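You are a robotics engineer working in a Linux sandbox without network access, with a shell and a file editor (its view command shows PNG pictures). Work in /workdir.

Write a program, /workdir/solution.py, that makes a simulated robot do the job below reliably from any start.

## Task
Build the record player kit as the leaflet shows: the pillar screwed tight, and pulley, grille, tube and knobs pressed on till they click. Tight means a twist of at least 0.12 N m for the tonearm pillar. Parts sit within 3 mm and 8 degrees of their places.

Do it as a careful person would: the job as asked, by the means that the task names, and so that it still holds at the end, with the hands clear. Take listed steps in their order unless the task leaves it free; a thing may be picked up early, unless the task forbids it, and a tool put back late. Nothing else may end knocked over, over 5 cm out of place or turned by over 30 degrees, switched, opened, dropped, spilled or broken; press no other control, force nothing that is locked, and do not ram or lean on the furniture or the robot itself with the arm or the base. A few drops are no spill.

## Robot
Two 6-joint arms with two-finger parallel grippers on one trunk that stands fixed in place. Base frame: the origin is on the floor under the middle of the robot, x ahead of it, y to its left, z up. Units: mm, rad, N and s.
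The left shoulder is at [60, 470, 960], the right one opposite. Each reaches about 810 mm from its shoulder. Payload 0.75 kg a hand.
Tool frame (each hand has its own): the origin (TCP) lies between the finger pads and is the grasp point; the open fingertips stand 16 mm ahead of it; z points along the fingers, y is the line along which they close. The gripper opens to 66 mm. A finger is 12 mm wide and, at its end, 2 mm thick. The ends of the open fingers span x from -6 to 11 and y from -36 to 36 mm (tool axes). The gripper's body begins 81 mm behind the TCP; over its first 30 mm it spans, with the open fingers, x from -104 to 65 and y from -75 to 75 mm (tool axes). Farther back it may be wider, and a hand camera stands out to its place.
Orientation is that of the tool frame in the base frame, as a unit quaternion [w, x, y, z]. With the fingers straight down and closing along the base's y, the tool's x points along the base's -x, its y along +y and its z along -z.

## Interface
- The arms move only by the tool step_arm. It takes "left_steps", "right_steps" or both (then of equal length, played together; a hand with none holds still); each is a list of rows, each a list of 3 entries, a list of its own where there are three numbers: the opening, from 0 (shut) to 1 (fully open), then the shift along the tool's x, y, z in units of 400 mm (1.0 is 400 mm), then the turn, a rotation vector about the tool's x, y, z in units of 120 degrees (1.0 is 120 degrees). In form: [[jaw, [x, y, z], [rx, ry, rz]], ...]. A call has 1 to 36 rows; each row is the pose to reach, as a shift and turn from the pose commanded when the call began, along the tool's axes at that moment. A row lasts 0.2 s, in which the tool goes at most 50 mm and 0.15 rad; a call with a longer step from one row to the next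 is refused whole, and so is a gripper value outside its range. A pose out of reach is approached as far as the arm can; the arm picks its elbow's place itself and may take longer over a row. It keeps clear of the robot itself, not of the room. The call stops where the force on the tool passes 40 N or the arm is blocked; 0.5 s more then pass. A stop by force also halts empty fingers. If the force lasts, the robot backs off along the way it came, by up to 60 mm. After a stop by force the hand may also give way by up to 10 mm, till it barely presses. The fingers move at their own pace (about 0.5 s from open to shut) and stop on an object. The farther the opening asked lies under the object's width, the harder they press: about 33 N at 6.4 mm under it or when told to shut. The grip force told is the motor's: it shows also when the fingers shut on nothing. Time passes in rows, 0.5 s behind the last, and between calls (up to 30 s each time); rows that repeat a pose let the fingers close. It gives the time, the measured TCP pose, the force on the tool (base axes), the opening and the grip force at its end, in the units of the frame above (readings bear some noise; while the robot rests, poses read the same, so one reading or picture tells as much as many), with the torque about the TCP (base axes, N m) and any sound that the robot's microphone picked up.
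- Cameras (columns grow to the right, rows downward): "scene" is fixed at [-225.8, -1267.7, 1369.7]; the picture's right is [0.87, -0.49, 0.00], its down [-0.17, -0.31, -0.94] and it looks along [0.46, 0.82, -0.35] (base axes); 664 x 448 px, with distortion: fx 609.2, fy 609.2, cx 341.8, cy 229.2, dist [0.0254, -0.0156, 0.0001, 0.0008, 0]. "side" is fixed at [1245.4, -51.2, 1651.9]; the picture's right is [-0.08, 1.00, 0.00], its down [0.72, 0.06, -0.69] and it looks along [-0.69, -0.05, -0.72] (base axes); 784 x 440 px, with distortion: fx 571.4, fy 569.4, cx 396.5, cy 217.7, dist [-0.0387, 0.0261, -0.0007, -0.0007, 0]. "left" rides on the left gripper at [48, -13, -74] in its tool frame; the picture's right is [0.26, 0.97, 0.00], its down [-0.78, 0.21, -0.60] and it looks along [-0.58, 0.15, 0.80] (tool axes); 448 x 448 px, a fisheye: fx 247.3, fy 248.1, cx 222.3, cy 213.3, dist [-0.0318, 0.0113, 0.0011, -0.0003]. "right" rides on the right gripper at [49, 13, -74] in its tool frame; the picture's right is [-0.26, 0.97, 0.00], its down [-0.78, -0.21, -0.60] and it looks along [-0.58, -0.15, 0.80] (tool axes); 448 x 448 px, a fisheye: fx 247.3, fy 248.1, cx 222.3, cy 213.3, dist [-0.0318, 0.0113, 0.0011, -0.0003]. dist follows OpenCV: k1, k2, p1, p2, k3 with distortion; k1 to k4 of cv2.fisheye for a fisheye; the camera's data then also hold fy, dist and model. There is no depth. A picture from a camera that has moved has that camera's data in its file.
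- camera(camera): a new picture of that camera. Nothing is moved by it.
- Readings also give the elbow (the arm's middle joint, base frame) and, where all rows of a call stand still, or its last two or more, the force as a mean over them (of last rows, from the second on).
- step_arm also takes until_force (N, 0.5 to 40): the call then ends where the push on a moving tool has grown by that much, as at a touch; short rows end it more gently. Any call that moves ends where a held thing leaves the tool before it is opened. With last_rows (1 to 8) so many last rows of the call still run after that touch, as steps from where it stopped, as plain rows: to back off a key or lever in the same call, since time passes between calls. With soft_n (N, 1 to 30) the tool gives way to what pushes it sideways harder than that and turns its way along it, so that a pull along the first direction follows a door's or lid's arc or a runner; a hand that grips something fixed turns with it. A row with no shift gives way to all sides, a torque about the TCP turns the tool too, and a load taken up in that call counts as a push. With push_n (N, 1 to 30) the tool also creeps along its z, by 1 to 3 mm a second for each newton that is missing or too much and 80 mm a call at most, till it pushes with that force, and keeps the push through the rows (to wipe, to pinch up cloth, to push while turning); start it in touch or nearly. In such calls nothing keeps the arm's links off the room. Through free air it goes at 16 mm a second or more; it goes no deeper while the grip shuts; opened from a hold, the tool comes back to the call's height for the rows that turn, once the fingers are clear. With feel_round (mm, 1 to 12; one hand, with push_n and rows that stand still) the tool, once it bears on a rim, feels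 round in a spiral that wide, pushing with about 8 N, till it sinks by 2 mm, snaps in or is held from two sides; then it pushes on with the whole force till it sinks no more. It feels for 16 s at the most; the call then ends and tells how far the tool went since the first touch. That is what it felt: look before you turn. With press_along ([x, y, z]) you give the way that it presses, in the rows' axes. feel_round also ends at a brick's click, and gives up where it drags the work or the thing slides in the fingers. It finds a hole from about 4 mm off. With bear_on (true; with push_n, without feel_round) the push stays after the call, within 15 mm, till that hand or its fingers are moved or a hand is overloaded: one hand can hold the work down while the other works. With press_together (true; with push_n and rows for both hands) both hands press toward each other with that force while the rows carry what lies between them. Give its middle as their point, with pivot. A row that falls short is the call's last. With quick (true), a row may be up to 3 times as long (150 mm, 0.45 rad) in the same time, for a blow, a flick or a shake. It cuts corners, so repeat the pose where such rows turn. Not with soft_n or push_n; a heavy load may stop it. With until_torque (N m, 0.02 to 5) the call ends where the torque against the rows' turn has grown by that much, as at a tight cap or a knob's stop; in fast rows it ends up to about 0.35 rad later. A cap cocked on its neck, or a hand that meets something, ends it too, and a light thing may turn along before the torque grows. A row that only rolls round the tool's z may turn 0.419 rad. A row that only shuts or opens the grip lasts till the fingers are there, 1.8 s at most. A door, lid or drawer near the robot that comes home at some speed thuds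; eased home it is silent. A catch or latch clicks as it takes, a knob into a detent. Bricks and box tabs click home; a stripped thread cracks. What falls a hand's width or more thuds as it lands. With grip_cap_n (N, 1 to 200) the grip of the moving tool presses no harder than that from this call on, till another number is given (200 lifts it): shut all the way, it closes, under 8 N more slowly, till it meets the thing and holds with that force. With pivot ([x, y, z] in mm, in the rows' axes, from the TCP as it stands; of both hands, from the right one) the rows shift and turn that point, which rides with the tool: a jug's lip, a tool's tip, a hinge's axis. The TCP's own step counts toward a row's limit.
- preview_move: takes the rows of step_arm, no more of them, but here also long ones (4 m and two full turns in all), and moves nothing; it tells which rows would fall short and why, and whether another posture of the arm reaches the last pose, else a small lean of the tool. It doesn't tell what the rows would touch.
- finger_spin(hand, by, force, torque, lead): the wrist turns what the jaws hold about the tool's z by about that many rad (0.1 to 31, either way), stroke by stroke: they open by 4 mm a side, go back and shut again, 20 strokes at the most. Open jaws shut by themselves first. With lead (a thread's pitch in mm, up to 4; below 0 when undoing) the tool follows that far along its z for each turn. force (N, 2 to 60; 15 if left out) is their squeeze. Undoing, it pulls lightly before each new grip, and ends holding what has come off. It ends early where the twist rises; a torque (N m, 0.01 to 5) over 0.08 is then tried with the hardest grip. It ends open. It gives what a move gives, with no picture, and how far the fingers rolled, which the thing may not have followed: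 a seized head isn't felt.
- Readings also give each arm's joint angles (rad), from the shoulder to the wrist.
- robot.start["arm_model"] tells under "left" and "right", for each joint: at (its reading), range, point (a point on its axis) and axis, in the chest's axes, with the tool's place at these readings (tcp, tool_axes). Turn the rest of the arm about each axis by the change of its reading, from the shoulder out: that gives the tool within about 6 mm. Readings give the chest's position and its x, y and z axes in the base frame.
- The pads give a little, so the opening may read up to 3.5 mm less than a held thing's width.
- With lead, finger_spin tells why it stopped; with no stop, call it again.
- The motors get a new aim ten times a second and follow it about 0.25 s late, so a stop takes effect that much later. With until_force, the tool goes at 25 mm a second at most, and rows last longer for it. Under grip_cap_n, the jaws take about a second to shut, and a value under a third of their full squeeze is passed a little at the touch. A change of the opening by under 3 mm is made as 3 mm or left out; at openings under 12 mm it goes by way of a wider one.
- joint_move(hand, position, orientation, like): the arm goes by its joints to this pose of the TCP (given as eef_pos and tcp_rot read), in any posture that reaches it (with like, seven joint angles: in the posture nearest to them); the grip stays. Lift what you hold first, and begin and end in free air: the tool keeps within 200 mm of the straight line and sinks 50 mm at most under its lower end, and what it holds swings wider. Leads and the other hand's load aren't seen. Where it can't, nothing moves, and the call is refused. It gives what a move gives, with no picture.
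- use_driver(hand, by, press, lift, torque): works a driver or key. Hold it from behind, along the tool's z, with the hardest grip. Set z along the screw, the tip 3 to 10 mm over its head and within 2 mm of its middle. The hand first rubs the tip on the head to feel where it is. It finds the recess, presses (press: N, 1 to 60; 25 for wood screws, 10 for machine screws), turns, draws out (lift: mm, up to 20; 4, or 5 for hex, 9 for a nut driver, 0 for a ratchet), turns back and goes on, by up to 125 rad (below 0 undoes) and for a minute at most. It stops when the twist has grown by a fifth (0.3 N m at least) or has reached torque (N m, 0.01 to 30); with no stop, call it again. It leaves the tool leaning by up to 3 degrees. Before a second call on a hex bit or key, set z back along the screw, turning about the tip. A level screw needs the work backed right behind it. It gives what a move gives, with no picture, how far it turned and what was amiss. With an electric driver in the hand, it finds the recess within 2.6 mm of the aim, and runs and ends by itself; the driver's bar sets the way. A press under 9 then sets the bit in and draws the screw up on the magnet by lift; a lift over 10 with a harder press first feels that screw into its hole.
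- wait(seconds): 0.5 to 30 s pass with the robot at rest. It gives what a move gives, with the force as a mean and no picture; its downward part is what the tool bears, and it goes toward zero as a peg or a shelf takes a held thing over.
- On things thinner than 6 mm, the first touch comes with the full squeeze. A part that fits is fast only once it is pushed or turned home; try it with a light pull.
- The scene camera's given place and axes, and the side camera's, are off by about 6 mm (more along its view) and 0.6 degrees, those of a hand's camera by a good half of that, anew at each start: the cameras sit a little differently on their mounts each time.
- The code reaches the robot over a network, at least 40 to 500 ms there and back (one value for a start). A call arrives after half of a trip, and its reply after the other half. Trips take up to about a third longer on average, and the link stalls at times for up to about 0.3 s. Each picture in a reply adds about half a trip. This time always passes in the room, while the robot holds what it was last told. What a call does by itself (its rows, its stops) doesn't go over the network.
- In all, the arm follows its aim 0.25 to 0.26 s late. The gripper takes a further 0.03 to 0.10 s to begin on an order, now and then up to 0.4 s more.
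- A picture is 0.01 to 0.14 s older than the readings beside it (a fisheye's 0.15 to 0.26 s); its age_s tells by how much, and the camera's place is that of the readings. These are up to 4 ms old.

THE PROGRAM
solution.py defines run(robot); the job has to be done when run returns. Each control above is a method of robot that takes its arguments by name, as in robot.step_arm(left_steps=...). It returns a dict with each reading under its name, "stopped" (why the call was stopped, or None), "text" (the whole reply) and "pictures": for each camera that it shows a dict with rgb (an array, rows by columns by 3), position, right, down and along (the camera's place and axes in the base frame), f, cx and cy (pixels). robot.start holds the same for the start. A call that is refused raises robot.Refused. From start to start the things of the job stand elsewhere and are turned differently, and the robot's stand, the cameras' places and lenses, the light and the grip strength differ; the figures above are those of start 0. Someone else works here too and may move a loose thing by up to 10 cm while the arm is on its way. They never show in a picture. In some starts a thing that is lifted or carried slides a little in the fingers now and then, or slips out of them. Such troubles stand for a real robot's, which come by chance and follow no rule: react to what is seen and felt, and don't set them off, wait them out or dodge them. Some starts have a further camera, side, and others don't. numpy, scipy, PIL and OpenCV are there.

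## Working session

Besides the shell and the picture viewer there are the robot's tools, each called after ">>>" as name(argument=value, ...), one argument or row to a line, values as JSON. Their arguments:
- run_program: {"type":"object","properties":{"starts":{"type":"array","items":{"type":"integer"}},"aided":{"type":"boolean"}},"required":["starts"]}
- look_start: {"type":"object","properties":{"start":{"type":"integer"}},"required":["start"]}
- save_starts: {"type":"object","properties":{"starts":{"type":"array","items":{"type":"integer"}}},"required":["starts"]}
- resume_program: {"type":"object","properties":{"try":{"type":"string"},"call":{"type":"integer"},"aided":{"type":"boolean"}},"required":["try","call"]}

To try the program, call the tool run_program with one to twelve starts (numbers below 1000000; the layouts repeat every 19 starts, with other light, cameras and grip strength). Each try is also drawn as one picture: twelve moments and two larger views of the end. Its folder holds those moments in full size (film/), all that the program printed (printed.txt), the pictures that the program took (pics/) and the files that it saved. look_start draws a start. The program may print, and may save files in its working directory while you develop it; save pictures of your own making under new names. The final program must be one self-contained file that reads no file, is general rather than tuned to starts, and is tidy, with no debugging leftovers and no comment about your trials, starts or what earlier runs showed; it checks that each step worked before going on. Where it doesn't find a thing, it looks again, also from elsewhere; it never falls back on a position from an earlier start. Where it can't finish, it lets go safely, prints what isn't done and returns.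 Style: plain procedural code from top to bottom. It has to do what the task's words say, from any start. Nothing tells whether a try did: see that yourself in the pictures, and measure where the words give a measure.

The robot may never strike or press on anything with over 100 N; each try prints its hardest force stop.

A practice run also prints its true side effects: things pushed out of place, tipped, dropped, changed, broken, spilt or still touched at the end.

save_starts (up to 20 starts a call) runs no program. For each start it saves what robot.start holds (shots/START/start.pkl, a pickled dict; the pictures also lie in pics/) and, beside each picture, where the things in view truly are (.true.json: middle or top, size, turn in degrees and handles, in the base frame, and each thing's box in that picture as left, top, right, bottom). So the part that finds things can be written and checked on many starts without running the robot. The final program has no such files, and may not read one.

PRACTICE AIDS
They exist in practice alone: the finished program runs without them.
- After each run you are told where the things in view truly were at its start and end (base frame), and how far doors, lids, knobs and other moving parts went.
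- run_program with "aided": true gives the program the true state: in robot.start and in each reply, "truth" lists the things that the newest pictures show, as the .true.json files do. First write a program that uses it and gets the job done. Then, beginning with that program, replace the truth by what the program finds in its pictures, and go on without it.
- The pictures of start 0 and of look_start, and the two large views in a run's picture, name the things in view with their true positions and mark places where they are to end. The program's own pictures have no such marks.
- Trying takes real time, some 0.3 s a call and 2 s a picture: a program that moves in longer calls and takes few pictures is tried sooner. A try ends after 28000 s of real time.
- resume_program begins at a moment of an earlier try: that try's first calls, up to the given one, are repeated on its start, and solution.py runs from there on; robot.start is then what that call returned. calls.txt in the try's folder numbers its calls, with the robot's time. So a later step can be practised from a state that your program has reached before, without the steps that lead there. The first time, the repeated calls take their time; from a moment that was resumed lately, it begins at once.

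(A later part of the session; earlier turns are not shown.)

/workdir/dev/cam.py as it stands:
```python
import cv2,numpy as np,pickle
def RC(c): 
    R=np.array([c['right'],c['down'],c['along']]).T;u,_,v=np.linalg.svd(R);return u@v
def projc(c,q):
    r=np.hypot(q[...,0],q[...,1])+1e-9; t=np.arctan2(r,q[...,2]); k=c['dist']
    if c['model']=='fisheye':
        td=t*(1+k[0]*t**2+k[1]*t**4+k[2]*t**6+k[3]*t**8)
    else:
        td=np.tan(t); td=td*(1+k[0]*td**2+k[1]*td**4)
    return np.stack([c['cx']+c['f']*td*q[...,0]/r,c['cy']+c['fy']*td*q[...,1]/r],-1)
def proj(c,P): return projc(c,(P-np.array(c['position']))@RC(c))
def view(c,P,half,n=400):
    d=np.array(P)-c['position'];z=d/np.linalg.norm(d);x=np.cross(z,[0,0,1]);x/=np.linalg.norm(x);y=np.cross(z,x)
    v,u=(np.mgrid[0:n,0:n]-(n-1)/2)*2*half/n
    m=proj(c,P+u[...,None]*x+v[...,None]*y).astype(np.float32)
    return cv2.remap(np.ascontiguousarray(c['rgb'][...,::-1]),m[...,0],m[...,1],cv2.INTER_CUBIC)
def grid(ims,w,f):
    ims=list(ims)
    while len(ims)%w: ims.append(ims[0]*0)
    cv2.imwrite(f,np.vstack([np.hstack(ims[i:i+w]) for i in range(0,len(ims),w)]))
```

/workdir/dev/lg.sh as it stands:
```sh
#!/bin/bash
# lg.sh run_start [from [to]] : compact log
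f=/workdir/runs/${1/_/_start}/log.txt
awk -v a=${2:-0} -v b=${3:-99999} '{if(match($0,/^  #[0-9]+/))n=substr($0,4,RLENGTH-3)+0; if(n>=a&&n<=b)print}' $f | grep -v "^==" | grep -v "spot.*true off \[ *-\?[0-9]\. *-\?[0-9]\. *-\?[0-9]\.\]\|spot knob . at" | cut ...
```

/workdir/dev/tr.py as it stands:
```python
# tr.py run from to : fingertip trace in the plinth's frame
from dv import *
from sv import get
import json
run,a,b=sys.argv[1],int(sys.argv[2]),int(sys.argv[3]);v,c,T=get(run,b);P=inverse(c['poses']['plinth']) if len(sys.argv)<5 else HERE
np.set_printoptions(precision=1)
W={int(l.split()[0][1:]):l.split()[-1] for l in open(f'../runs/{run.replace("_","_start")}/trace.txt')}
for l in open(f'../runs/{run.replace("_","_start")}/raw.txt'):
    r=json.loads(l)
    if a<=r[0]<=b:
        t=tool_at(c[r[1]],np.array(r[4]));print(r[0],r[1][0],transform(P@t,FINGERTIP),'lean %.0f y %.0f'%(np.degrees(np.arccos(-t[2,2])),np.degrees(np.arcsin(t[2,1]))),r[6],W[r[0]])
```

>>> run_program(
  starts=[5708,5710,5711,5712,5714,5715,5717,5718],
  aided=true,
)

```text
start 5708: the program ran to its end; ended at 2563 s after 1691 calls; force stops 0; side effects: none; picture: runs/043_start5708/film.png
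truly, at the start (base frame, mm): player plinth middle [550.0, 120.0, 772.0], turned -90.0 degrees; brass bearing bush middle [524.0, 535.0, 759.0], turned -157.0 degrees; small motor middle [364.0, 504.0, 755.0], turned -111.0 degrees; rubber idler wheel middle [507.0, -263.0, 751.0], turned -118.0 degrees; drive hub middle [462.0, 445.0, 770.0], turned 126.0 degrees; turntable platter middle [602.0, 413.0, 765.0], turned 0.0 degrees; singles adapter middle [440.0, -283.0, 751.0], turned -90.0 degrees; forked arm rest middle [590.0, -160.0, 782.0], turned -90.0 degrees; tonearm middle [522.0, -77.0, 755.0], turned -106.0 degrees; counterweight middle [546.0, -135.0, 758.0], turned 53.0 degrees; pickup cartridge middle [590.0, -220.0, 760.0], turned -90.0 degrees; small speaker middle [722.0, -235.0, 751.0], turned 73.0 degrees; motor pulley middle [533.0, -205.0, 753.0], turned 32.0 degrees; tonearm pillar middle [687.0, -119.0, 757.0], turned 36.0 degrees; speaker grille middle [590.0, -283.0, 753.0], turned -90.0 degrees; amplifier tube middle [672.0, -57.0, 754.0], turned 74.0 degrees
truly, at the end (base frame, mm): player plinth middle [289.0, 88.0, 772.0], turned -91.0 degrees; small motor middle [255.0, 194.0, 781.0], turned 150.0 degrees; rubber idler wheel middle [274.0, 181.0, 798.0], turned 42.0 degrees; drive hub middle [290.0, 144.0, 800.0], turned 173.0 degrees; turntable platter middle [290.0, 144.0, 812.0], turned 45.0 degrees; singles adapter middle [290.0, 144.0, 822.0], turned 48.0 degrees; forked arm rest middle [260.0, 35.0, 802.0], turned -92.0 degrees; tonearm middle [297.0, 35.0, 832.0], turned -94.0 degrees; counterweight middle [378.0, 30.0, 832.0], turned -94.0 degrees; pickup cartridge middle [214.0, 40.0, 834.0], turned -94.0 degrees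; small speaker middle [359.0, -24.0, 778.0], turned 152.0 degrees; motor pulley middle [255.0, 194.0, 797.0], turned -41.0 degrees; tonearm pillar middle [350.0, 32.0, 804.0], turned 95.0 degrees; speaker grille middle [359.0, -25.0, 788.0], turned -50.0 degrees; amplifier tube middle [292.0, -24.0, 804.0], turned 41.0 degrees; ribbed knob middle [247.0, -28.0, 793.0], turned -2.0 degrees

start 5710: the program ran to its end; ended at 3017 s after 1778 calls; force stops 0; side effects: none; picture: runs/043_start5710/film.png
truly, at the start (base frame, mm): player plinth middle [463.0, -19.0, 772.0], turned 12.0 degrees; brass bearing bush middle [562.0, 452.0, 753.0], turned 67.0 degrees; small motor middle [481.0, 341.0, 766.0], turned 1.0 degrees; rubber idler wheel middle [515.0, -433.0, 751.0], turned -90.0 degrees; drive hub middle [446.0, 265.0, 777.0], turned 85.0 degrees; turntable platter middle [596.0, 277.0, 765.0], turned 1.0 degrees; singles adapter middle [416.0, -422.0, 751.0], turned 135.0 degrees; forked arm rest middle [590.0, -310.0, 782.0], turned -90.0 degrees; tonearm middle [547.0, -245.0, 764.0], turned -90.0 degrees; counterweight middle [630.0, -350.0, 758.0], turned 64.0 degrees; pickup cartridge middle [536.0, -298.0, 758.0], turned -92.0 degrees; small speaker middle [665.0, -433.0, 758.0], turned -90.0 degrees; motor pulley middle [686.0, -357.0, 753.0], turned -99.0 degrees; tonearm pillar middle [689.0, -168.0, 751.0], turned -127.0 degrees; speaker grille middle [590.0, -433.0, 753.0], turned -90.0 degrees; amplifier tube middle [737.0, -252.0, 751.0], turned -126.0 degrees
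truly, at the end (base frame, mm): player plinth middle [364.0, -41.0, 772.0], turned 14.0 degrees; brass bearing bush middle [310.0, -55.0, 777.0], turned 156.0 degrees; small motor middle [271.0, -102.0, 781.0], turned -64.0 degrees; rubber idler wheel middle [278.0, -81.0, 798.0], turned -58.0 degrees; drive hub middle [310.0, -55.0, 800.0], turned 10.0 degrees; turntable platter middle [310.0, -56.0, 812.0], turned 29.0 degrees; singles adapter middle [310.0, -55.0, 822.0], turned -116.0 degrees; forked arm rest middle [424.0, -54.0, 802.0], turned -166.0 degrees; tonearm middle [352.0, 15.0, 835.0], turned -71.0 degrees; counterweight middle [427.0, 41.0, 835.0], turned 109.0 degrees; pickup cartridge middle [273.0, -11.0, 838.0], turned -72.0 degrees; small speaker middle [665.0, -433.0, 758.0], turned -90.0 degrees; motor pulley middle [271.0, -102.0, 797.0], turned -25.0 degrees; tonearm pillar middle [401.0, 33.0, 807.0], turned 154.0 degrees; speaker grille middle [590.0, -433.0, 753.0], turned -90.0 degrees; amplifier tube middle [737.0, -252.0, 751.0], turned -126.0 degrees

start 5711: the program ran to its end; ended at 1979 s after 1424 calls; force stops 0; side effects: none; picture: runs/043_start5711/film.png
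truly, at the start (base frame, mm): player plinth middle [555.0, 77.0, 772.0], turned -89.0 degrees; brass bearing bush middle [543.0, 499.0, 759.0], turned -2.0 degrees; small motor middle [461.0, 328.0, 766.0], turned 154.0 degrees; rubber idler wheel middle [515.0, -333.0, 751.0], turned -90.0 degrees; drive hub middle [431.0, 392.0, 777.0], turned 104.0 degrees; turntable platter middle [600.0, 380.0, 765.0], turned 0.0 degrees; singles adapter middle [408.0, -304.0, 751.0], turned 46.0 degrees; forked arm rest middle [590.0, -210.0, 782.0], turned -90.0 degrees; tonearm middle [547.0, -145.0, 764.0], turned -90.0 degrees; counterweight middle [693.0, -237.0, 758.0], turned -121.0 degrees; pickup cartridge middle [632.0, -280.0, 758.0], turned 78.0 degrees; small speaker middle [665.0, -333.0, 758.0], turned -90.0 degrees; motor pulley middle [532.0, -278.0, 753.0], turned -165.0 degrees; tonearm pillar middle [679.0, -192.0, 757.0], turned -124.0 degrees; speaker grille middle [590.0, -333.0, 753.0], turned -90.0 degrees; amplifier tube middle [652.0, -90.0, 750.0], turned -48.0 degrees
truly, at the end (base frame, mm): player plinth middle [294.0, 42.0, 772.0], turned -90.0 degrees; brass bearing bush middle [294.0, 97.0, 777.0], turned -72.0 degrees; small motor middle [258.0, 147.0, 781.0], turned 80.0 degrees; rubber idler wheel middle [277.0, 134.0, 798.0], turned 65.0 degrees; drive hub middle [294.0, 97.0, 800.0], turned 72.0 degrees; turntable platter middle [294.0, 98.0, 812.0], turned 30.0 degrees; singles adapter middle [294.0, 98.0, 822.0], turned 37.0 degrees; forked arm rest middle [266.0, -13.0, 802.0], turned -90.0 degrees; tonearm middle [303.0, -13.0, 832.0], turned -90.0 degrees; counterweight middle [383.0, -12.0, 832.0], turned -90.0 degrees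; pickup cartridge middle [219.0, -13.0, 834.0], turned -91.0 degrees; small speaker middle [366.0, -70.0, 778.0], turned -87.0 degrees; motor pulley middle [258.0, 147.0, 797.0], turned 53.0 degrees; tonearm pillar middle [356.0, -13.0, 804.0], turned -72.0 degrees; speaker grille middle [366.0, -70.0, 788.0], turned -40.0 degrees; amplifier tube middle [299.0, -70.0, 804.0], turned 24.0 degrees

start 5712: the program ran to its end; ended at 1929 s after 1430 calls; force stops 0; side effects: none; picture: runs/043_start5712/film.png
truly, at the start (base frame, mm): player plinth middle [550.0, 20.0, 772.0], turned -90.0 degrees; brass bearing bush middle [464.0, 415.0, 759.0], turned 160.0 degrees; small motor middle [449.0, 243.0, 767.0], turned -84.0 degrees; rubber idler wheel middle [515.0, -383.0, 751.0], turned -90.0 degrees; drive hub middle [436.0, 359.0, 770.0], turned 154.0 degrees; turntable platter middle [600.0, 344.0, 765.0], turned 6.0 degrees; singles adapter middle [454.0, -393.0, 751.0], turned 19.0 degrees; forked arm rest middle [590.0, -260.0, 782.0], turned -90.0 degrees; tonearm middle [547.0, -195.0, 764.0], turned -90.0 degrees; counterweight middle [671.0, -173.0, 758.0], turned -147.0 degrees; pickup cartridge middle [625.0, -240.0, 758.0], turned 169.0 degrees; small speaker middle [665.0, -383.0, 758.0], turned -90.0 degrees; motor pulley middle [515.0, -320.0, 753.0], turned -90.0 degrees; tonearm pillar middle [595.0, -149.0, 751.0], turned 80.0 degrees; speaker grille middle [590.0, -383.0, 753.0], turned -90.0 degrees; amplifier tube middle [563.0, -307.0, 757.0], turned 56.0 degrees
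truly, at the end (base frame, mm): player plinth middle [288.0, -15.0, 772.0], turned -91.0 degrees; brass bearing bush middle [289.0, 40.0, 777.0], turned 105.0 degrees; small motor middle [255.0, 91.0, 781.0], turned -86.0 degrees; rubber idler wheel middle [273.0, 77.0, 798.0], turned -130.0 degrees; drive hub middle [289.0, 40.0, 800.0], turned 134.0 degrees; turntable platter middle [290.0, 39.0, 812.0], turned -152.0 degrees; singles adapter middle [289.0, 39.0, 822.0], turned 91.0 degrees; forked arm rest middle [259.0, -69.0, 802.0], turned -92.0 degrees; tonearm middle [296.0, -70.0, 832.0], turned -92.0 degrees; counterweight middle [377.0, -72.0, 832.0], turned 88.0 degrees; pickup cartridge middle [213.0, -67.0, 834.0], turned -92.0 degrees; small speaker middle [358.0, -128.0, 778.0], turned 22.0 degrees; motor pulley middle [255.0, 91.0, 797.0], turned -13.0 degrees; tonearm pillar middle [349.0, -72.0, 804.0], turned -136.0 degrees; speaker grille middle [358.0, -129.0, 788.0], turned -31.0 degrees; amplifier tube middle [291.0, -127.0, 804.0], turned -79.0 degrees

start 5714: the program ran to its end; ended at 2596 s after 1579 calls; force stops 0; side effects: none; picture: runs/043_start5714/film.png
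truly, at the start (base frame, mm): player plinth middle [550.0, -30.0, 772.0], turned -90.0 degrees; brass bearing bush middle [387.0, 363.0, 752.0], turned 116.0 degrees; small motor middle [495.0, 137.0, 761.0], turned -105.0 degrees; rubber idler wheel middle [508.0, -407.0, 751.0], turned -84.0 degrees; drive hub middle [372.0, 214.0, 764.0], turned 112.0 degrees; turntable platter middle [600.0, 280.0, 765.0], turned 0.0 degrees; singles adapter middle [443.0, -420.0, 751.0], turned 90.0 degrees; forked arm rest middle [590.0, -310.0, 782.0], turned -90.0 degrees; tonearm middle [547.0, -245.0, 764.0], turned -90.0 degrees; counterweight middle [633.0, -322.0, 758.0], turned -99.0 degrees; pickup cartridge middle [620.0, -194.0, 751.0], turned 69.0 degrees; small speaker middle [665.0, -433.0, 758.0], turned -90.0 degrees; motor pulley middle [545.0, -205.0, 747.0], turned -76.0 degrees; tonearm pillar middle [716.0, -384.0, 755.0], turned -50.0 degrees; speaker grille middle [590.0, -433.0, 753.0], turned -90.0 degrees; amplifier tube middle [521.0, -268.0, 756.0], turned 120.0 degrees
truly, at the end (base frame, mm): player plinth middle [300.0, -48.0, 772.0], turned -87.0 degrees; brass bearing bush middle [297.0, 7.0, 777.0], turned 167.0 degrees; small motor middle [257.0, 55.0, 781.0], turned -140.0 degrees; rubber idler wheel middle [277.0, 43.0, 798.0], turned -51.0 degrees; drive hub middle [297.0, 7.0, 800.0], turned 64.0 degrees; turntable platter middle [297.0, 6.0, 812.0], turned 18.0 degrees; singles adapter middle [297.0, 6.0, 822.0], turned 114.0 degrees; forked arm rest middle [275.0, -105.0, 802.0], turned -86.0 degrees; tonearm middle [312.0, -103.0, 832.0], turned -86.0 degrees; counterweight middle [394.0, -97.0, 832.0], turned 94.0 degrees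; pickup cartridge middle [229.0, -110.0, 834.0], turned 94.0 degrees; small speaker middle [378.0, -156.0, 778.0], turned -47.0 degrees; motor pulley middle [257.0, 55.0, 797.0], turned -52.0 degrees; tonearm pillar middle [365.0, -99.0, 804.0], turned -109.0 degrees; speaker grille middle [379.0, -156.0, 788.0], turned -25.0 degrees; amplifier tube middle [312.0, -160.0, 804.0], turned 59.0 degrees

start 5715: the program ran to its end; ended at 2546 s after 1896 calls; force stops 0; side effects: none; picture: runs/043_start5715/film.png
truly, at the start (base frame, mm): player plinth middle [550.0, 20.0, 772.0], turned -90.0 degrees; brass bearing bush middle [463.0, 405.0, 759.0], turned 47.0 degrees; small motor middle [619.0, 195.0, 755.0], turned -159.0 degrees; rubber idler wheel middle [531.0, -358.0, 751.0], turned 57.0 degrees; drive hub middle [388.0, 340.0, 766.0], turned -106.0 degrees; turntable platter middle [588.0, 340.0, 765.0], turned 1.0 degrees; singles adapter middle [405.0, -378.0, 751.0], turned -24.0 degrees; forked arm rest middle [590.0, -260.0, 782.0], turned -90.0 degrees; tonearm middle [547.0, -195.0, 764.0], turned -90.0 degrees; counterweight middle [629.0, -142.0, 749.0], turned -4.0 degrees; pickup cartridge middle [555.0, -266.0, 758.0], turned 0.0 degrees; small speaker middle [665.0, -383.0, 758.0], turned -90.0 degrees; motor pulley middle [709.0, -227.0, 747.0], turned 117.0 degrees; tonearm pillar middle [632.0, -310.0, 757.0], turned 146.0 degrees; speaker grille middle [590.0, -383.0, 753.0], turned -90.0 degrees; amplifier tube middle [727.0, -321.0, 751.0], turned -66.0 degrees
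truly, at the end (base frame, mm): player plinth middle [288.0, -6.0, 772.0], turned -92.0 degrees; small motor middle [255.0, 101.0, 781.0], turned -144.0 degrees; rubber idler wheel middle [273.0, 87.0, 798.0], turned -79.0 degrees; drive hub middle [289.0, 50.0, 800.0], turned 178.0 degrees; turntable platter middle [290.0, 51.0, 812.0], turned -152.0 degrees; singles adapter middle [290.0, 51.0, 822.0], turned -6.0 degrees; forked arm rest middle [258.0, -60.0, 802.0], turned -92.0 degrees; tonearm middle [326.0, -14.0, 835.0], turned -156.0 degrees; counterweight middle [297.0, -262.0, 752.0], turned -66.0 degrees; pickup cartridge middle [293.0, 62.0, 840.0], turned -158.0 degrees; small speaker middle [357.0, -119.0, 778.0], turned -50.0 degrees; motor pulley middle [255.0, 101.0, 797.0], turned -143.0 degrees; tonearm pillar middle [348.0, -62.0, 804.0], turned -76.0 degrees; speaker grille middle [357.0, -120.0, 788.0], turned -41.0 degrees; amplifier tube middle [290.0, -118.0, 804.0], turned 41.0 degrees; ribbed knob middle [200.0, -120.0, 793.0], turned 79.0 degrees

start 5717: the program ran to its end; ended at 2163 s after 1558 calls; force stops 0; side effects: none; picture: runs/043_start5717/film.png
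truly, at the start (base frame, mm): player plinth middle [550.0, -30.0, 772.0], turned -90.0 degrees; brass bearing bush middle [404.0, 379.0, 759.0], turned -4.0 degrees; small motor middle [638.0, 137.0, 761.0], turned -13.0 degrees; rubber idler wheel middle [515.0, -433.0, 751.0], turned -90.0 degrees; drive hub middle [432.0, 324.0, 770.0], turned -160.0 degrees; turntable platter middle [591.0, 282.0, 765.0], turned 3.0 degrees; singles adapter middle [406.0, -468.0, 750.0], turned -165.0 degrees; forked arm rest middle [590.0, -310.0, 782.0], turned -90.0 degrees; tonearm middle [560.0, -248.0, 757.0], turned -110.0 degrees; counterweight middle [515.0, -309.0, 758.0], turned -90.0 degrees; pickup cartridge middle [715.0, -310.0, 750.0], turned 151.0 degrees; small speaker middle [665.0, -433.0, 758.0], turned -90.0 degrees; motor pulley middle [692.0, -228.0, 753.0], turned 95.0 degrees; tonearm pillar middle [550.0, -352.0, 758.0], turned 141.0 degrees; speaker grille middle [590.0, -433.0, 753.0], turned -90.0 degrees; amplifier tube middle [670.0, -335.0, 757.0], turned 47.0 degrees
truly, at the end (base frame, mm): player plinth middle [294.0, -21.0, 772.0], turned -86.0 degrees; brass bearing bush middle [290.0, 34.0, 777.0], turned -43.0 degrees; small motor middle [250.0, 80.0, 781.0], turned -170.0 degrees; rubber idler wheel middle [270.0, 69.0, 798.0], turned 28.0 degrees; drive hub middle [290.0, 34.0, 800.0], turned 1.0 degrees; turntable platter middle [290.0, 34.0, 812.0], turned 33.0 degrees; singles adapter middle [290.0, 34.0, 822.0], turned -127.0 degrees; forked arm rest middle [270.0, -79.0, 802.0], turned -85.0 degrees; tonearm middle [307.0, -76.0, 832.0], turned -85.0 degrees; counterweight middle [388.0, -69.0, 832.0], turned 95.0 degrees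; pickup cartridge middle [225.0, -84.0, 833.0], turned 95.0 degrees; small speaker middle [375.0, -127.0, 778.0], turned 15.0 degrees; motor pulley middle [250.0, 80.0, 797.0], turned -158.0 degrees; tonearm pillar middle [360.0, -72.0, 804.0], turned -51.0 degrees; speaker grille middle [375.0, -128.0, 788.0], turned -23.0 degrees; amplifier tube middle [308.0, -133.0, 804.0], turned -112.0 degrees

start 5718: the program ran to its end; ended at 1127 s after 673 calls; force stops 0; side effects: none; picture: runs/043_start5718/film.png
truly, at the start (base frame, mm): player plinth middle [506.0, -33.0, 772.0], turned 176.0 degrees; brass bearing bush middle [693.0, 166.0, 759.0], turned 160.0 degrees; small motor middle [488.0, 169.0, 766.0], turned 123.0 degrees; rubber idler wheel middle [510.0, -407.0, 751.0], turned -174.0 degrees; drive hub middle [449.0, 287.0, 777.0], turned -91.0 degrees; turntable platter middle [609.0, 284.0, 765.0], turned -1.0 degrees; singles adapter middle [440.0, -433.0, 751.0], turned -90.0 degrees; forked arm rest middle [590.0, -310.0, 782.0], turned -90.0 degrees; tonearm middle [547.0, -245.0, 764.0], turned -90.0 degrees; counterweight middle [679.0, -241.0, 758.0], turned 114.0 degrees; pickup cartridge middle [677.0, -286.0, 758.0], turned -11.0 degrees; small speaker middle [665.0, -433.0, 758.0], turned -90.0 degrees; motor pulley middle [555.0, -333.0, 753.0], turned 177.0 degrees; tonearm pillar middle [549.0, -292.0, 757.0], turned 2.0 degrees; speaker grille middle [590.0, -433.0, 753.0], turned -90.0 degrees; amplifier tube middle [691.0, -330.0, 757.0], turned -113.0 degrees
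truly, at the end (base frame, mm): player plinth middle [350.0, -25.0, 772.0], turned 169.0 degrees; brass bearing bush middle [404.0, -36.0, 777.0], turned 168.0 degrees; small motor middle [460.0, -10.0, 781.0], turned 177.0 degrees; rubber idler wheel middle [444.0, -26.0, 798.0], turned -168.0 degrees; drive hub middle [404.0, -36.0, 800.0], turned 90.0 degrees; turntable platter middle [421.0, 247.0, 761.0], turned 16.0 degrees; singles adapter middle [440.0, -433.0, 751.0], turned -90.0 degrees; forked arm rest middle [590.0, -310.0, 782.0], turned -90.0 degrees; tonearm middle [547.0, -245.0, 764.0], turned -90.0 degrees; counterweight middle [678.0, -239.0, 758.0], turned 114.0 degrees; pickup cartridge middle [677.0, -286.0, 758.0], turned -11.0 degrees; small speaker middle [665.0, -433.0, 758.0], turned -90.0 degrees; motor pulley middle [460.0, -10.0, 797.0], turned 111.0 degrees; tonearm pillar middle [555.0, -298.0, 758.0], turned -43.0 degrees; speaker grille middle [590.0, -433.0, 753.0], turned -90.0 degrees; amplifier tube middle [693.0, -331.0, 757.0], turned -35.0 degrees
```

```bash
cd /workdir && python3 dev/sum.py 043
```

```text
5708 L8 counterweight: call 1689, clock 2554, cpu 288, real 3948 | 722:pillar is not where it was; 1134:tube couldn't be taken as it lay; The record player is built. | picks {'pillar': 3, 'counterweight': 2, 'tube': 3} | off {}
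5710 L10 cartridge: call 1776, clock 3011, cpu 217, real 3563 | 678:fingers missed the pillar; 698:fingers missed the pillar; 719:fingers missed the pillar; 917:inspect cartridge NOT SEEN; 926:inspect cartridge NOT SEEN; 939:spot cartridge NOT FOUND; 990:spot cartridge NOT FOUND; 1062:spot cartridge NOT FOUND; 1133:spot cartridge NOT FOUND; 1204:spot cartridge NOT FOUND; 1275:spot cartridge NOT FOUND; 1347:spot cartridge NOT FOUND; 1418:spot cartridge NOT FOUND; 1490:spot cartridge NOT FOUND; 1562:spot cartridge NOT FOUND; 1635:spot cartridge NOT FOUND; 1706:spot cartridge NOT FOUND; 1777:spot cartridge NOT FOUND; Not done: pillar, cartridge, tube, speak | picks {'bush': 2} | off {'pillar': ([-1.0, 1.0, 3.0], 0), 'tonearm': ([-54.0, 54.0, -1.0], 5), 'counterweight': ([27.0, -26.0, 3.0], 6), 'cartridge': ([-136.0, 125.0, 5.0], 7)}
5711 L11 platter: call 1422, clock 1972, cpu 214, real 3272 | The record player is built. | picks {} | off {}
5712 L12 platter: call 1428, clock 1924, cpu 203, real 3090 | 179:FORCESTOP; The record player is built. | picks {} | off {}
5714 L14 platter: call 1577, clock 2590, cpu 208, real 3820 | 229:motor is not where it was; 780:fingers missed the rest; 804:fingers missed the rest; The record player is built. | picks {'motor': 2, 'rest': 3} | off {'counterweight': ([-1.0, 2.0, 0.0], 7), 'cartridge': ([3.0, -0.0, 1.0], 4)}
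5715 L15 counterweight: call 1895, clock 2543, cpu 262, real 5021 | 784:heard: thud | row 7 (right han; 784:tonearm is not held as it should be; 855:heard: thud | row 6 (right han; 855:counterweight is not held as it should be; 1733:inspect counterweight NOT SEEN; 1742:inspect counterweight NOT SEEN; 1773:plinth is not where it was; 1841:inspect counterweight NOT SEEN; 1850:inspect counterweight NOT SEEN; 1882:plinth is not where it was; Not done: counterweight, cartridge | picks {'tonearm': 2, 'counterweight': 6} | off {'counterweight': ([-34.0, 41.0, -83.0], 90), 'cartridge': ([-5.0, -0.0, 0.0], 0)}
5717 L17 platter: call 1556, clock 2155, cpu 248, real 3402 | 223:FORCESTOP; 395:pulley is not where it was; 552:hub is not held as it should be; 1036:fingers missed the cartridge; The record player is built. | picks {'motor': 2, 'pulley': 2, 'hub': 3, 'cartridge': 3} | off {'cartridge': ([3.0, 1.0, 0.0], 0)}
5718 L18 platter: call 672, clock 1124, cpu 153, real 1370 | 226:bush is not where it was; 554:platter couldn't be taken as it lay; 580:platter couldn't be taken as it lay; 613:platter couldn't be taken as it lay; 642:platter couldn't be taken as it lay; 672:platter couldn't be taken as it lay; Not done: platter, adapter, rest, pillar | picks {'bush': 2, 'platter': 5} | off {}
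```

```bash
cd /workdir && dev/lg.sh 043_5710 630 930; echo; dev/lg.sh 043_5718 500 600
```

```text
#634 inspect rest 0.55 at [55.1 -27.9 20.2] err [0.1 -0.8 0.1] TRUE [54.8 -28.1 22 ] tilt 0; 
#634 pick pillar right w23/23 pitch 52 lean 47 cost 4.8 at [681 -171 752] t90 off [8 3 -1] t90; #646 grasp seen 0.26 miss [-0.1 3.4 0.2] width 21.3; #647 put seat lean 52; #650 held 0.12 moved [-1.4 1 1.2] w 21.3 tilt 1/4; #654 held 0.13 moved [-0.8 -0.1 -0.1] w 21.3 tilt 1/3; entry [-0.5 0.3 1.4] [-5.1, -4.4, 6.8]; #662 the right went: [0.9, -1.3, -9.0]: SANK; felt [0.4 -0.3 -7.3] [-0.2, -0.4, -2.2]; left [0.8 0.6 4.1] [-5.2, -8.5, 7.7]; 
#678 inspect pillar 0.16 at [55.2 62.1 26 ] err [0.3 2.8 0.2] TRUE [54.8 62.6 27 ] tilt 0; 
Setback: the fingers missed the pillar; 
#689 locate_plinth [357 -43.3] yaw 14.1; 
#698 inspect pillar 0.15 at [55.4 62.3 26 ] err [0.5 2.8 0.3] TRUE [54.5 61.6 27 ] tilt 0; 
Setback: the fingers missed the pillar; 
#710 locate_plinth [356.9 -43.3] yaw 14.2; 
#719 inspect pillar 0.16 at [55.4 62.3 26.1] err [0.5 2.8 0.5] TRUE [54.5 61.6 27 ] tilt 0; 
Setback: the fingers missed the pillar; 
#730 locate_plinth [356.3 -42.7] yaw 14.3; 
#739 inspect pillar 0.15 at [55.4 62.3 26.1] err [0.5 2.9 0.4] TRUE [53.8 62.9 27 ] tilt 0; 
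#739 pick tonearm right w22/22 pitch 8 lean 8 cost 0.7 at [539 -247 763] t0 off [8 2 1] t0; #751 grasp seen 0.44 miss [0.2 0 0.4] width 20.8; #752 put seat lean 7; #755 held 0.44 moved [-1.3 -0.4 -0.2] w 20.8 tilt 2/0; #759 held 0.41 moved [-0.2 -0.2 0.4] w 20.8 tilt 0/1; entry [0.4 -0.2 -6.8] [6.6, 9.0, 0.6]; left [0.8 0.2 -0.8] [4.5, 5.1, 7.2]; 
#786 inspect tonearm 0.29 at [2.4 61.9 52.7] err [0.8 -1.2 2.9] TRUE [1.2 62.6 51 ] tilt 5; 
#786 pick counterweight right w24/24 pitch 75 lean 15 cost 0.7 at [621 -353 758] t90 off [10 5 0] t11; #797 grasp seen 0.39 miss [1.2 0.1 0.8] width 22.6; #798 put seat lean 23; #801 held 0.42 moved [1.8 -1.2 -0.8] w 22.6 tilt 95/5; #805 held 0.33 moved [-0.2 -0 0 ] w 22.6 tilt 92/4; entry [-6.2 -1.2 0.2] [8.1, 8.3, -2.0]; left [-0.3 0.1 0.4] [6.0, 6.4, -2.9]; 
#834 inspect counterweight 0.36 at [82.6 62.5 54.1] err [2.5 0.6 3.4] TRUE [81.7 63.1 55 ] tilt 6; 
#834 pick cartridge right w18/18 pitch 7 lean 7 cost 0.4 at [528 -300 758] t1 off [8 2 0] t0; #846 grasp seen 0.37 miss [0.2 -0.6 1.8] width 16.9; #847 put seat lean 5; #861 held 0.40 moved [0.4 -0.3 -0 ] w 16.9 tilt 3/3; #866 held 0.43 moved [0.3 0.1 -0.3] w 16.9 tilt 2/2; entry [1.4 -2.3 -5.8] [-1.5, -3.4, 1.9]; left [1.1 -1.3 0.1] [0.4, 2.0, 3.5]; pressed 36 [2.1 -3.1 -5.5] [3.5, 4.4, 26.1]; 
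#917 inspect cartridge NOT SEEN TRUE [-81 51.1 58 ] tilt 7; 
#926 inspect cartridge NOT SEEN TRUE [-81 51.1 58 ] tilt 7; 

#506 grasp seen 0.41 miss [0.1 -1.1 0.2] width 48.4; #507 put seat lean 15; #510 held 0.36 moved [1 -0.1 0.5] w 48.4 tilt 1/1; #514 held 0.36 moved [-0.1 -0 -0 ] w 48.4 tilt 0/1; entry [-1 -0.7 -8.5] [2.5, -5.0, -0.1]; left [-0.2 -1.3 -0.2] [-2.8, 1.8, 7.8]; 
#541 inspect hub 0.41 at [-54.8 0.3 19.7] err [0.3 0.7 0.5] TRUE [-55.1 0.5 20 ] tilt 0; 
#541 pick platter left w43/50 pitch 38 lean 37 cost inf at [609 279 765] t1 off [-0 5 -0] t0; #554 rake platter; 
Setback: the platter couldn't be taken as it lay; #556 track_plinth NONE; 
#559 locate_plinth [348.3 -28.7] yaw 168.0; 
#568 pick platter left w43/50 pitch 38 lean 38 cost inf at [576 266 765] t1 off [-0 5 -0] t0; #580 rake platter; 
Setback: the platter couldn't be taken as it lay; #582 track_plinth NONE; 
#585 locate_plinth [348.1 -28.3] yaw 168.1; 
#594 pick platter left w43/50 pitch 38 lean 36 cost inf at [538 256 763] t8 off [1 5 -1] t7; 
```

```bash
cd /workdir && cat dev/rp.py; awk -F'[# ]' '$2>=679 && $2<=688' runs/043_start5710/trace.txt | cut -c1-230; cd dev; python3 tr.py 043_5710 679 688; cat ../src/25_kit.py
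```

```text
# replay helpers: survey views of a run with the calibration at call n
from dv import *
from sv import get
import hooks
from t3 import truth_of
def replay(run,n,first=0):
    v,c,T=get(run,n);F=glob.glob(f'/workdir/runs/{run.replace("_","_start")}/v*.pkl');N=lambda f:int(f.split('/v')[-1][:-4])
    V=[dict(hooks.unpack_view(f),n=N(f)) for f in sorted(F,key=N) if first<=N(f)<=int(n)]
    for v in V: place_view(c[v['hand']],v)
    return c,V,list(T.values())
if __name__=='__main__':
  ims=[]
  for a in sys.argv[1:]:
    run,n,name,*first=a.split(':');c,V,T=replay(run,n,int(first[0]) if first else 0);c['poses'].pop(name,0);t=truth_of(T,name);tc=np.array(t['centre']);print(a,tc,t['tilt'],len(V))
    for pl,h in itertools.islice(likely_places(c,name,V),6):
        s,p=find_at(c,name,V,pl);print('  %s heat %.2f score %.2f'%(pl,h,s),p is not None and (middle(name,p)-tc).round(),p is not None and np.degrees(np.arccos(p[2,2])).round())
    s,p=find_at(c,name,V,tc*[1,1,0]+754*UP);print('  at truth %.2f'%s,(middle(name,p)-tc).round(),np.degrees(np.arccos(p[2,2])).round())
    B=best_views(V,tc,radius_of(name),4,obstacles(c));print('  agree',[round(agreement([v],shape_of(name),p,obstacles(c)),2) for v in B])
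    ims+=[crop(v,shape_of(name),p,230,str(v['n']),radius_of(name)+18,i>0) for i,v in enumerate(B[:1]+B+B)][:5]
  grid(ims,5,'/workdir/v/a.png')
#679 r n17 daim [-1393.7 -1229.6  1369.5   652.8  -164.3 -1952.6] dq [-1381.8 -1218.   1347.    641.9  -155.9 -1941.5] lead [ -6.9 -10.9  14.4   3.9  -2.2  -7.9] F [4.8, 0.2, 1.0] w 66.0
#680 l n16 daim [-1098.6  1010.7 -1038.9    -3.5    10.6 -2680. ] dq [-1099.9  1005.1 -1016.7    -4.      2.  -2677.9] lead [ 12.8  21.5 -25.   -1.1  14.4  -6.6] F [-5.7, 7.1, -0.2] w 66.0
#681 l n1 daim [0. 0. 0. 0. 0. 0.] dq [ 0.1  1.1 -2.7  0.   1.6  0. ] lead [ 12.7  20.4 -22.2  -1.1  12.8  -6.6] F [-4.8, 7.1, 0.0] w 66.0
#683 l n4 daim [  7.3  23.1  41.5  -2.3 -47.   -2.7] dq [  0.2  17.6  29.8  -2.8 -45.8  -0.5] lead [ 19.9  26.  -10.7  -0.6  11.6  -8.8] F [-1.4, 2.1, 3.4] w 32.0
#684 l n1 daim [ -0.1   5.9   6.   10.  -13.9   0.1] dq [-0.3  1.3 -1.9  2.   0.9  0.5] lead [20.1 30.5 -2.8  7.4 -3.2 -9.2] F [-7.5, 6.4, 9.7] w 31.7
#685 l n2 daim [0. 0. 0. 0. 0. 0.] dq [ 11.5   0.6  -0.2   4.5 -13.7  -3.6] lead [ 8.6 30.  -2.6  2.8 10.6 -5.7] F [0.2, 0.1, 7.1] w 3.1
#686 l n2 daim [0. 0. 0. 0. 0. 0.] dq [ 1.5  0.7 -1.7  4.4 -0.3 -1.2] lead [ 7.  29.3 -0.9 -1.7 10.9 -4.5] F [1.2, 0.5, 6.1] w 12.7
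#687 l n6 daim [  0.  -72.4 -83.8   0.  118.2  -0. ] dq [ -3.5 -31.2 -69.8  -1.4 123.    0. ] lead [ 10.5 -12.1 -14.7  -0.2   5.9  -4.5] F [0.7, -0.3, -2.7] w 13.0
#688 l n1 daim [0. 0. 0. 0. 0. 0.] dq [0. 0. 0. 0. 0. 0.] lead [ 10.5 -12.1 -14.7  -0.2   5.9  -4.5] F [0.2, 0.5, -2.9] w 13.0
679 r [-122.1 -460.5  206.3] lean 0 y -0 [4.8, 0.2, 1.0] 66.0
680 l [46.1 54.6 65.1] lean 1 y -0 [-5.7, 7.1, -0.2] 66.0
681 l [46.2 54.3 65.3] lean 1 y -0 [-4.8, 7.1, 0.0] 66.0
683 l [45.6 54.9 46.9] lean 1 y -0 [-1.4, 2.1, 3.4] 32.0
684 l [45.9 54.9 46.7] lean 0 y -0 [-7.5, 6.4, 9.7] 31.7
685 l [53.9 55.1 46.6] lean 1 y -1 [0.2, 0.1, 7.1] 3.1
686 l [55.7 55.3 46.7] lean 1 y -1 [1.2, 0.5, 6.1] 12.7
687 l [51.9 57.7 84.3] lean 0 y -0 [0.7, -0.3, -2.7] 13.0
688 l [51.9 57.7 84.3] lean 0 y -0 [0.2, 0.5, -2.9] 13.0


# ---------------------------------------------------------------- the kit

TABLE, TRAY_HEIGHT, PLINTH_HEIGHT = 740.0, 6.0, 40.0
TRAYS = ("left tray", "right tray")
FLIP, ALONG_Y, ACROSS = turn("x", np.pi), turn("x", -np.pi / 2), turn("z", np.pi / 2)
HOLES = {"motor": (13.4, -105, -36), "bush": (9.4, -55, 0), "pillar": (4.3, 55, 62),
         "speaker": (13.5, 112, 72), "tube": (7.4, 112, 5)}    # radius and place in the plinth's top
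POST, REST_SLOT, KNOB_SHAFTS = shift(-92, -17.3, 0), shift(55, -28, 0), (shift(117, -40, 0), shift(117, -84, 0))
LEAFLET_PAGE = turn("y", -1.045) @ shift(153, 0, 0)


def tray(rings, *others):
    """A tray with its holders. A ring is given by its place, radius and height."""
    return join(block(GREY, 150, 125, -TRAY_HEIGHT, 0, corner=12), *others,
                *[rod(GREY, radius, 0, height, shift(x, y, 0)) for x, y, radius, height in rings],
                *[bore(GREY, radius - 4, x, y, height) for x, y, radius, height in rings])


def ring(finish, radius, inner, height, bevel):
    return join(rod(finish, radius, 0, height, bevel=bevel), bore(finish, inner, 0, 0, height), bore(finish, inner, 0, 0, 0, FLIP))


SHAPES = {
    "plinth": join(
        plain(block(SKY, 150, 110, 8 - PLINTH_HEIGHT, 0, corner=16)), patch(SKY, 149, 109, 15.5, HERE),
        mark(SKY, 7.4, 5.4, 0, REST_SLOT, -1), *[bore(SKY, *hole, 0) for hole in HOLES.values()],
        plain(rod(METAL, 6, 0, 12, POST)), plain(rod(METAL, 2.5, 12, 24, POST)),
        *[plain(rod(METAL, radius, 0, top, shaft)) for shaft in KNOB_SHAFTS for radius, top in ((6.6, 3), (3, 14))]),
    "left tray": tray([(-110, 85, 13, 19), (-110, 0, 8.7, 21), (-110, -85, 17, 21)], plain(rod(GREY, 20, 0, 14, shift(50, 0, 0)))),
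    "right tray": tray([(114, 30, 8.2, 13), (114, -30, 11, 11), (114, -93, 17.4, 15)],
                       *[block(GREY, 11, 2, 0, 16, shift(39, y, 0)) for y in (-39, -21)],
                       *[plain(block(GREY, 8, 2, 0, 13, shift(39, y, 0))) for y in (21, 39)],
                       *[plain(block(GREY, 5, 2.5, 0, 18, shift(-41, y, 0))) for y in (87, 103)],
                       plain(rod(GREY, 10, 0, 10, shift(52, 95, 0)))),
    "leaflet": join(plain(block(PAPER, 160, 214, -80, 0, LEAFLET_PAGE)), patch(PAPER, 153, 211, 0, LEAFLET_PAGE)),
    "robot": join(block(DARK, 170, 600, 750, 835)),
    "hand": join(block(DARK, 40, 50, -75, -25), block(DARK, 45, 95, -122, -55), rod(DARK, 65, -260, -100),
                 block(DARK, 112, 46, -160, -60, shift(-25, 0, 0))),
    "motor": join(rod(BLUE, 15, 0, 9, bevel=1), rod(METAL, 11.9, -19.6, 0), rod(METAL, 1.8, 9, 21.4)),
    "bush": join(ring(BRASS, 14, 4.7, 9, 0.6), rod(BRASS, 7.9, -18, 0), bore(BRASS, 4.7, 0, 0, 18, FLIP)),
    "idler": ring(RED, 15, 3.2, 11, 1),
    "pulley": ring(BRASS, 7, 2.6, 14, 1),
    "hub": join(rod(CREAM, 25, 0, 16, bevel=0.5), rod(METAL, 3.4, -20, 0), rod(METAL, 3.4, 16, 38), rod(METAL, 2, 38, 40)),
    "platter": join(rod(DARK, 84.5, 0, 10), bore(DARK, 15.6, 36, 0, 10), bore(DARK, 15.6, -36, 0, 10), bore(DARK, 4.8, 0, 0, 10)),
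    "adapter": ring(YELLOW, 19, 4.1, 11, 1.6),
    "rest": join(block(DARK, 9, 7, 0, 47), block(DARK, 6, 4, -14, 0),
                 *[block(DARK, 2.2, 7, 47, 56, shift(x, 0, 0)) for x in (-6.8, 6.8)]),
    "pillar": join(rod(METAL, 11.5, 0, 43, bevel=1), rod(METAL, 2.5, -11.5, 0), rod(METAL, 2, 43, 58)),
    "tonearm": join(
        rod(DARK, 11, -8, 8), bore(DARK, 3.5, 0, 0, 8), rod(METAL, 3.8, -121, -11, ALONG_Y),
        rod(DARK, 7, 15, 18, ALONG_Y), rod(METAL, 3.7, 11, 44, ALONG_Y),
        block(DARK, 10.6, 14.5, -3, 3, shift(0, -135.5, 0), 3), mark(DARK, 6.5, 9.3, 0, shift(0, -136, 3), -1)),
    "counterweight": ring(STEEL, 12, 4.5, 18, 1.5),
    "cartridge": join(block(RED, 9, 11.8, 0, 10), block(RED, 6, 9, -11, 0), plain(rod(METAL, 0.6, -14, -11))),
    "tube": join(rod(DARK, 11, 0, 12), rod(DARK, 5.9, -10, 0), rod(METAL, 6.5, 12, 38), rod(GLASS, 10, 12, 55)),
    "speaker": join(rod(DARK, 21, 0, 9, bevel=1.2), rod(METAL, 12, -14, 0)),
    "grille": join(rod(CREAM, 25, 0, 14, bevel=0.5), bore(CREAM, 22, 0, 0, 0, FLIP)),
    "knob": join(rod(ORANGE, 11, 0, 16), bore(ORANGE, 4, 0, 0, 0, FLIP)),
}


def part(parent, seat, depth, grips, tilts, spins=None, click=False, reversible=False):
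    """A part slides down its own z by depth into its seat on its parent. A grip is a frame whose y the
    fingers close along, and a width. On a level floor the part rests at one of its tilts and, unless it
    is round, at one of its spins. These angles are degrees."""
    grips = [(shift(0, 0, frame) if np.isscalar(frame) else frame, width) for frame, width in grips]
    return {"parent": parent, "seat": seat, "depth": depth, "grips": grips, "tilts": np.radians(tilts),
            "spins": np.radians(spins or [0]), "round": spins is None, "click": click, "reversible": reversible}


def in_hole(name):
    return shift(*HOLES[name][1:], 0)


KIT = {    # in the order of the leaflet
    "motor": part("plinth", in_hole("motor"), 20, [(4.5, 30), (-9, 24)], (0, 81)),
    "bush": part("plinth", in_hole("bush"), 18, [(4.5, 28), (-9, 16)], (0, 71, 180)),
    "pulley": part("motor", shift(0, 0, 10), 11.5, [(7, 14)], (0, 90), click=True),
    "idler": part("plinth", POST @ shift(0, 0, 12), 12, [(5.5, 30)], (0, 90), reversible=True),
    "hub": part("bush", shift(0, 0, 9), 20, [(8, 50), (28, 7), (-11, 7)], (0, 44, 90, 134)),
    "platter": part("hub", shift(0, 0, 16), 24, [(shift(0, 0, 5) @ ACROSS, 43)], (0,), (0, 36, 72, 108, 144)),
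    "adapter": part("platter", shift(0, 0, 10), 14, [(5.5, 38)], (0, 90), reversible=True),
    "rest": part("plinth", REST_SLOT, 14, [(34, 14), (shift(0, 0, 40) @ ACROSS, 18)], (0, 90), (0, 90)),
    "pillar": part("plinth", in_hole("pillar"), 11.5, [(33, 23), (22, 23)], (0, 90)),
    "tonearm": part("pillar", shift(0, 0, 51), 15, [(turn("z", angle), 22) for angle in np.radians([90, -90, 60, -60, 120, -120])]
                    + [(shift(0, -35, 0) @ turn("z", angle), 8) for angle in np.radians([90, -90])], (0,), (0,)),
    "counterweight": part("tonearm", ALONG_Y @ shift(0, 0, 18), 26, [(9, 24)], (0, 90), reversible=True),
    "cartridge": part("tonearm", shift(0, -136, 3), 11, [(shift(0, 0, 5) @ ACROSS, 18), (5, 24)], (0, 74, 180), (0, 90)),
    "tube": part("plinth", in_hole("tube"), 10, [(7, 22), (28, 20)], (0, 91), click=True),
    "speaker": part("plinth", in_hole("speaker"), 14, [(4.5, 42), (-7, 24)], (0, 57, 180)),
    "grille": part("speaker", shift(0, 0, 1), 8, [(7, 50)], (0, 90, 180), click=True),
    "knob 1": part("plinth", KNOB_SHAFTS[0] @ shift(0, 0, 3), 11, [(8, 22)], (0, 90, 180), click=True),
    "knob 2": part("plinth", KNOB_SHAFTS[1] @ shift(0, 0, 3), 11, [(8, 22)], (0, 90, 180), click=True),
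}
SEARCH_ORDER = ("platter", "adapter", "idler", "motor", "bush", "knob 1", "knob 2", "cartridge", "hub", "grille",
                "tonearm", "rest", "pulley", "speaker", "tube", "pillar", "counterweight")    # the most distinct first


# ---------------------------------------------------------------- the gripper

FINGER = np.array([    # sections of a finger: z, least and most x, inner and outer y from the pad
    [15.9, -1.7, 8.5, 0.0, 2.5],
    [0.0, -6.3, 11.5, 0.0, 9.5],
    [-38.0, -20.0, 19.0, 4.0, 28.0],
    [-53.0, -26.0, 27.0, 6.0, 33.0],
    [-75.0, -25.0, 25.0, 0.0, 40.0]])


def finger_sections(heights, width):
    """The corners of both fingers at these tool heights: finger, height, corner, xyz."""
    low, high, inner, outer = (np.interp(-heights, -FINGER[:, 0], column) for column in FINGER.T[1:])
    corners = np.array([(x, y + width / 2, heights) for x, y in ((low, inner), (high, inner), (high, outer), (low, outer))])
    return corners.transpose(2, 0, 1) * np.array([[1, 1, 1], [1, -1, 1]])[:, None, None]


def hand_points(width):
    """Points all over the hand, the denser the nearer they are to the fingertips."""
    corners = finger_sections(np.array([15.9, 11, 5, -2, -10, -19, -29, -40, -53, -65]), width)
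    rail = itertools.product((-25, 25), range(-75, 76, 15), (-75, -102))
    housing = [(x, y, z) for y in range(-26, 27, 13)
               for x, z in ((-45, -98), (-64, -98), (-82, -98), (-100, -98), (-109, -110), (-117, -122), (46, -72), (66, -72), (66, -95))]
    wrist = itertools.product((-35, 35), (-35, 35), (-150, -230))
    return np.vstack([corners.reshape(-1, 3), (corners + np.roll(corners, 1, 2)).reshape(-1, 3) / 2, [*rail, *housing, *wrist]])


def fingertip_shape():
    """The outline that the tips of the open fingers show to their own camera."""
    lines = np.array([[(-1.7, 33, 15.9), (-8, 34.5, -5), (-1, 0, 0)], [(-1.7, 33, 15.9), (8, 33, 15.9), (0, 0, 1)],
                      [(8.4, 35, 15.9), (12.3, 45, -5), (0, 1, 0)]])
    edges = [records(EDGE, HERE, np.linspace(start, end, 10)[1:-1], unit(end - start), out, -UP, UP, True, DARK)
             for start, end, out in np.vstack([lines, lines * [1, -1, 1]])]
    return {"solids": NO_SOLIDS, "edges": np.concatenate(edges)}
```

```bash
cd /workdir && cat dev/sv.py dev/dv.py dev/tr.py; cd dev; rm -f ../v/a.png; OMP_NUM_THREADS=1 python3 sv.py 043_5710 682 682r
```

```text
# sv.py run call[r] ... : show logged views with overlays (r: raw); -z zoom on the pinch
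from dv import *
import hooks
def get(run,n):
    "the last logged view at or before call n"
    F=glob.glob(f'/workdir/runs/{run}*/v*.pkl' if '_' not in run else f'/workdir/runs/{run.replace("_","_start")}/v*.pkl');N=lambda f:int(f.split('/v')[-1][:-4])
    d=pickle.load(open(max([f for f in F if N(f)<=int(n)],key=N),'rb'));return hooks.unpack_view(d['view']),d['cell'],d['truth']
if __name__=='__main__':
    ims=[];A=[a for a in sys.argv[1:] if a[0]!='-'];run=A[0];z='-z' in sys.argv
    for a in A[1:]:
        if '_' in a: run=a;continue
        v,c,T=get(run,a.rstrip('r'));arm=c[v['hand']]
        items=[(shape_of(n),p) for n,p in c['poses'].items() if n not in('robot','leaflet') and length(p[:3,3]-v['pose'][:3,3])<350]
        if arm['held']: items.append((shape_of(arm['held']),v['tool']@arm['held pose']))
        im=draw(v,[] if a.endswith('r') else items,2.2 if z else 1,False);im=im[150:550,290:690].copy() if z else im[:385].copy()
        cv2.putText(im,a,(3,14),0,.5,(0,255,255),1);ims.append(im)
    grid(ims,min(4,len(ims)),'/workdir/v/a.png')
import sys,pickle,time,glob
sys.path.insert(0,'/workdir/dev')
from sol import *
import sol
from cam import grid
np.set_printoptions(precision=2,suppress=True,linewidth=200)
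def bgr(v): return np.clip(v['rgb'][...,::-1]*300,0,255).astype(np.uint8)
def draw(v,items,scale=1.5,mask=True):
    im=bgr(v)
    if mask: im[cv2.morphologyEx(v['free'],cv2.MORPH_GRADIENT,np.ones((2,2)))>0]=(255,0,255)
    im=cv2.resize(im,None,fx=scale,fy=scale,interpolation=cv2.INTER_CUBIC)
    for shape,pose in items:
        e,c,px,_=in_sight(v,shape,'edges',pose,NO_SOLIDS)
        for p,k in zip((px+.5)*scale-.5,c): cv2.circle(im,(int(p[0]*8),int(p[1]*8)),6,(0,0,255) if k else (0,200,0),-1,cv2.LINE_AA,3)
    return im
def crop(v,shape,pose,n=240,text='',half=None,dots=True):
    H=transform(pose,shape['hull']);P=(H.max(0)+H.min(0))/2;half=half or length(H-P).max()+6
    eye=v['pose'][:3,3];z=unit(P-eye);x=unit(np.cross(v['pose'][:3,1],z));y=np.cross(z,x)
    b,a=(np.mgrid[0:n,0:n]-(n-1)/2)*2*half/n
    m=project(v,P+a[...,None]*x+b[...,None]*y);im=cv2.remap(bgr(v),m,None,cv2.INTER_CUBIC)
    if dots:
        e,c,px,_=in_sight(v,shape,'edges',pose,NO_SOLIDS);q=transform(pose,e['point'])-eye
        uv=np.c_[q@x,q@y]/(q@z)[:,None]*length(P-eye)*n/2/half+(n-1)/2
        for p,k in zip(uv,c): cv2.circle(im,(int(p[0]*8),int(p[1]*8)),7,(255,0,255) if k else (0,200,0),-1,cv2.LINE_AA,3)
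    cv2.putText(im,text,(2,11),0,.4,(0,0,0),3);cv2.putText(im,text,(2,11),0,.4,(255,255,255),1)
    return im
# tr.py run from to : fingertip trace in the plinth's frame
from dv import *
from sv import get
import json
run,a,b=sys.argv[1],int(sys.argv[2]),int(sys.argv[3]);v,c,T=get(run,b);P=inverse(c['poses']['plinth']) if len(sys.argv)<5 else HERE
np.set_printoptions(precision=1)
W={int(l.split()[0][1:]):l.split()[-1] for l in open(f'../runs/{run.replace("_","_start")}/trace.txt')}
for l in open(f'../runs/{run.replace("_","_start")}/raw.txt'):
    r=json.loads(l)
    if a<=r[0]<=b:
        t=tool_at(c[r[1]],np.array(r[4]));print(r[0],r[1][0],transform(P@t,FINGERTIP),'lean %.0f y %.0f'%(np.degrees(np.arccos(-t[2,2])),np.degrees(np.arcsin(t[2,1]))),r[6],W[r[0]])
```

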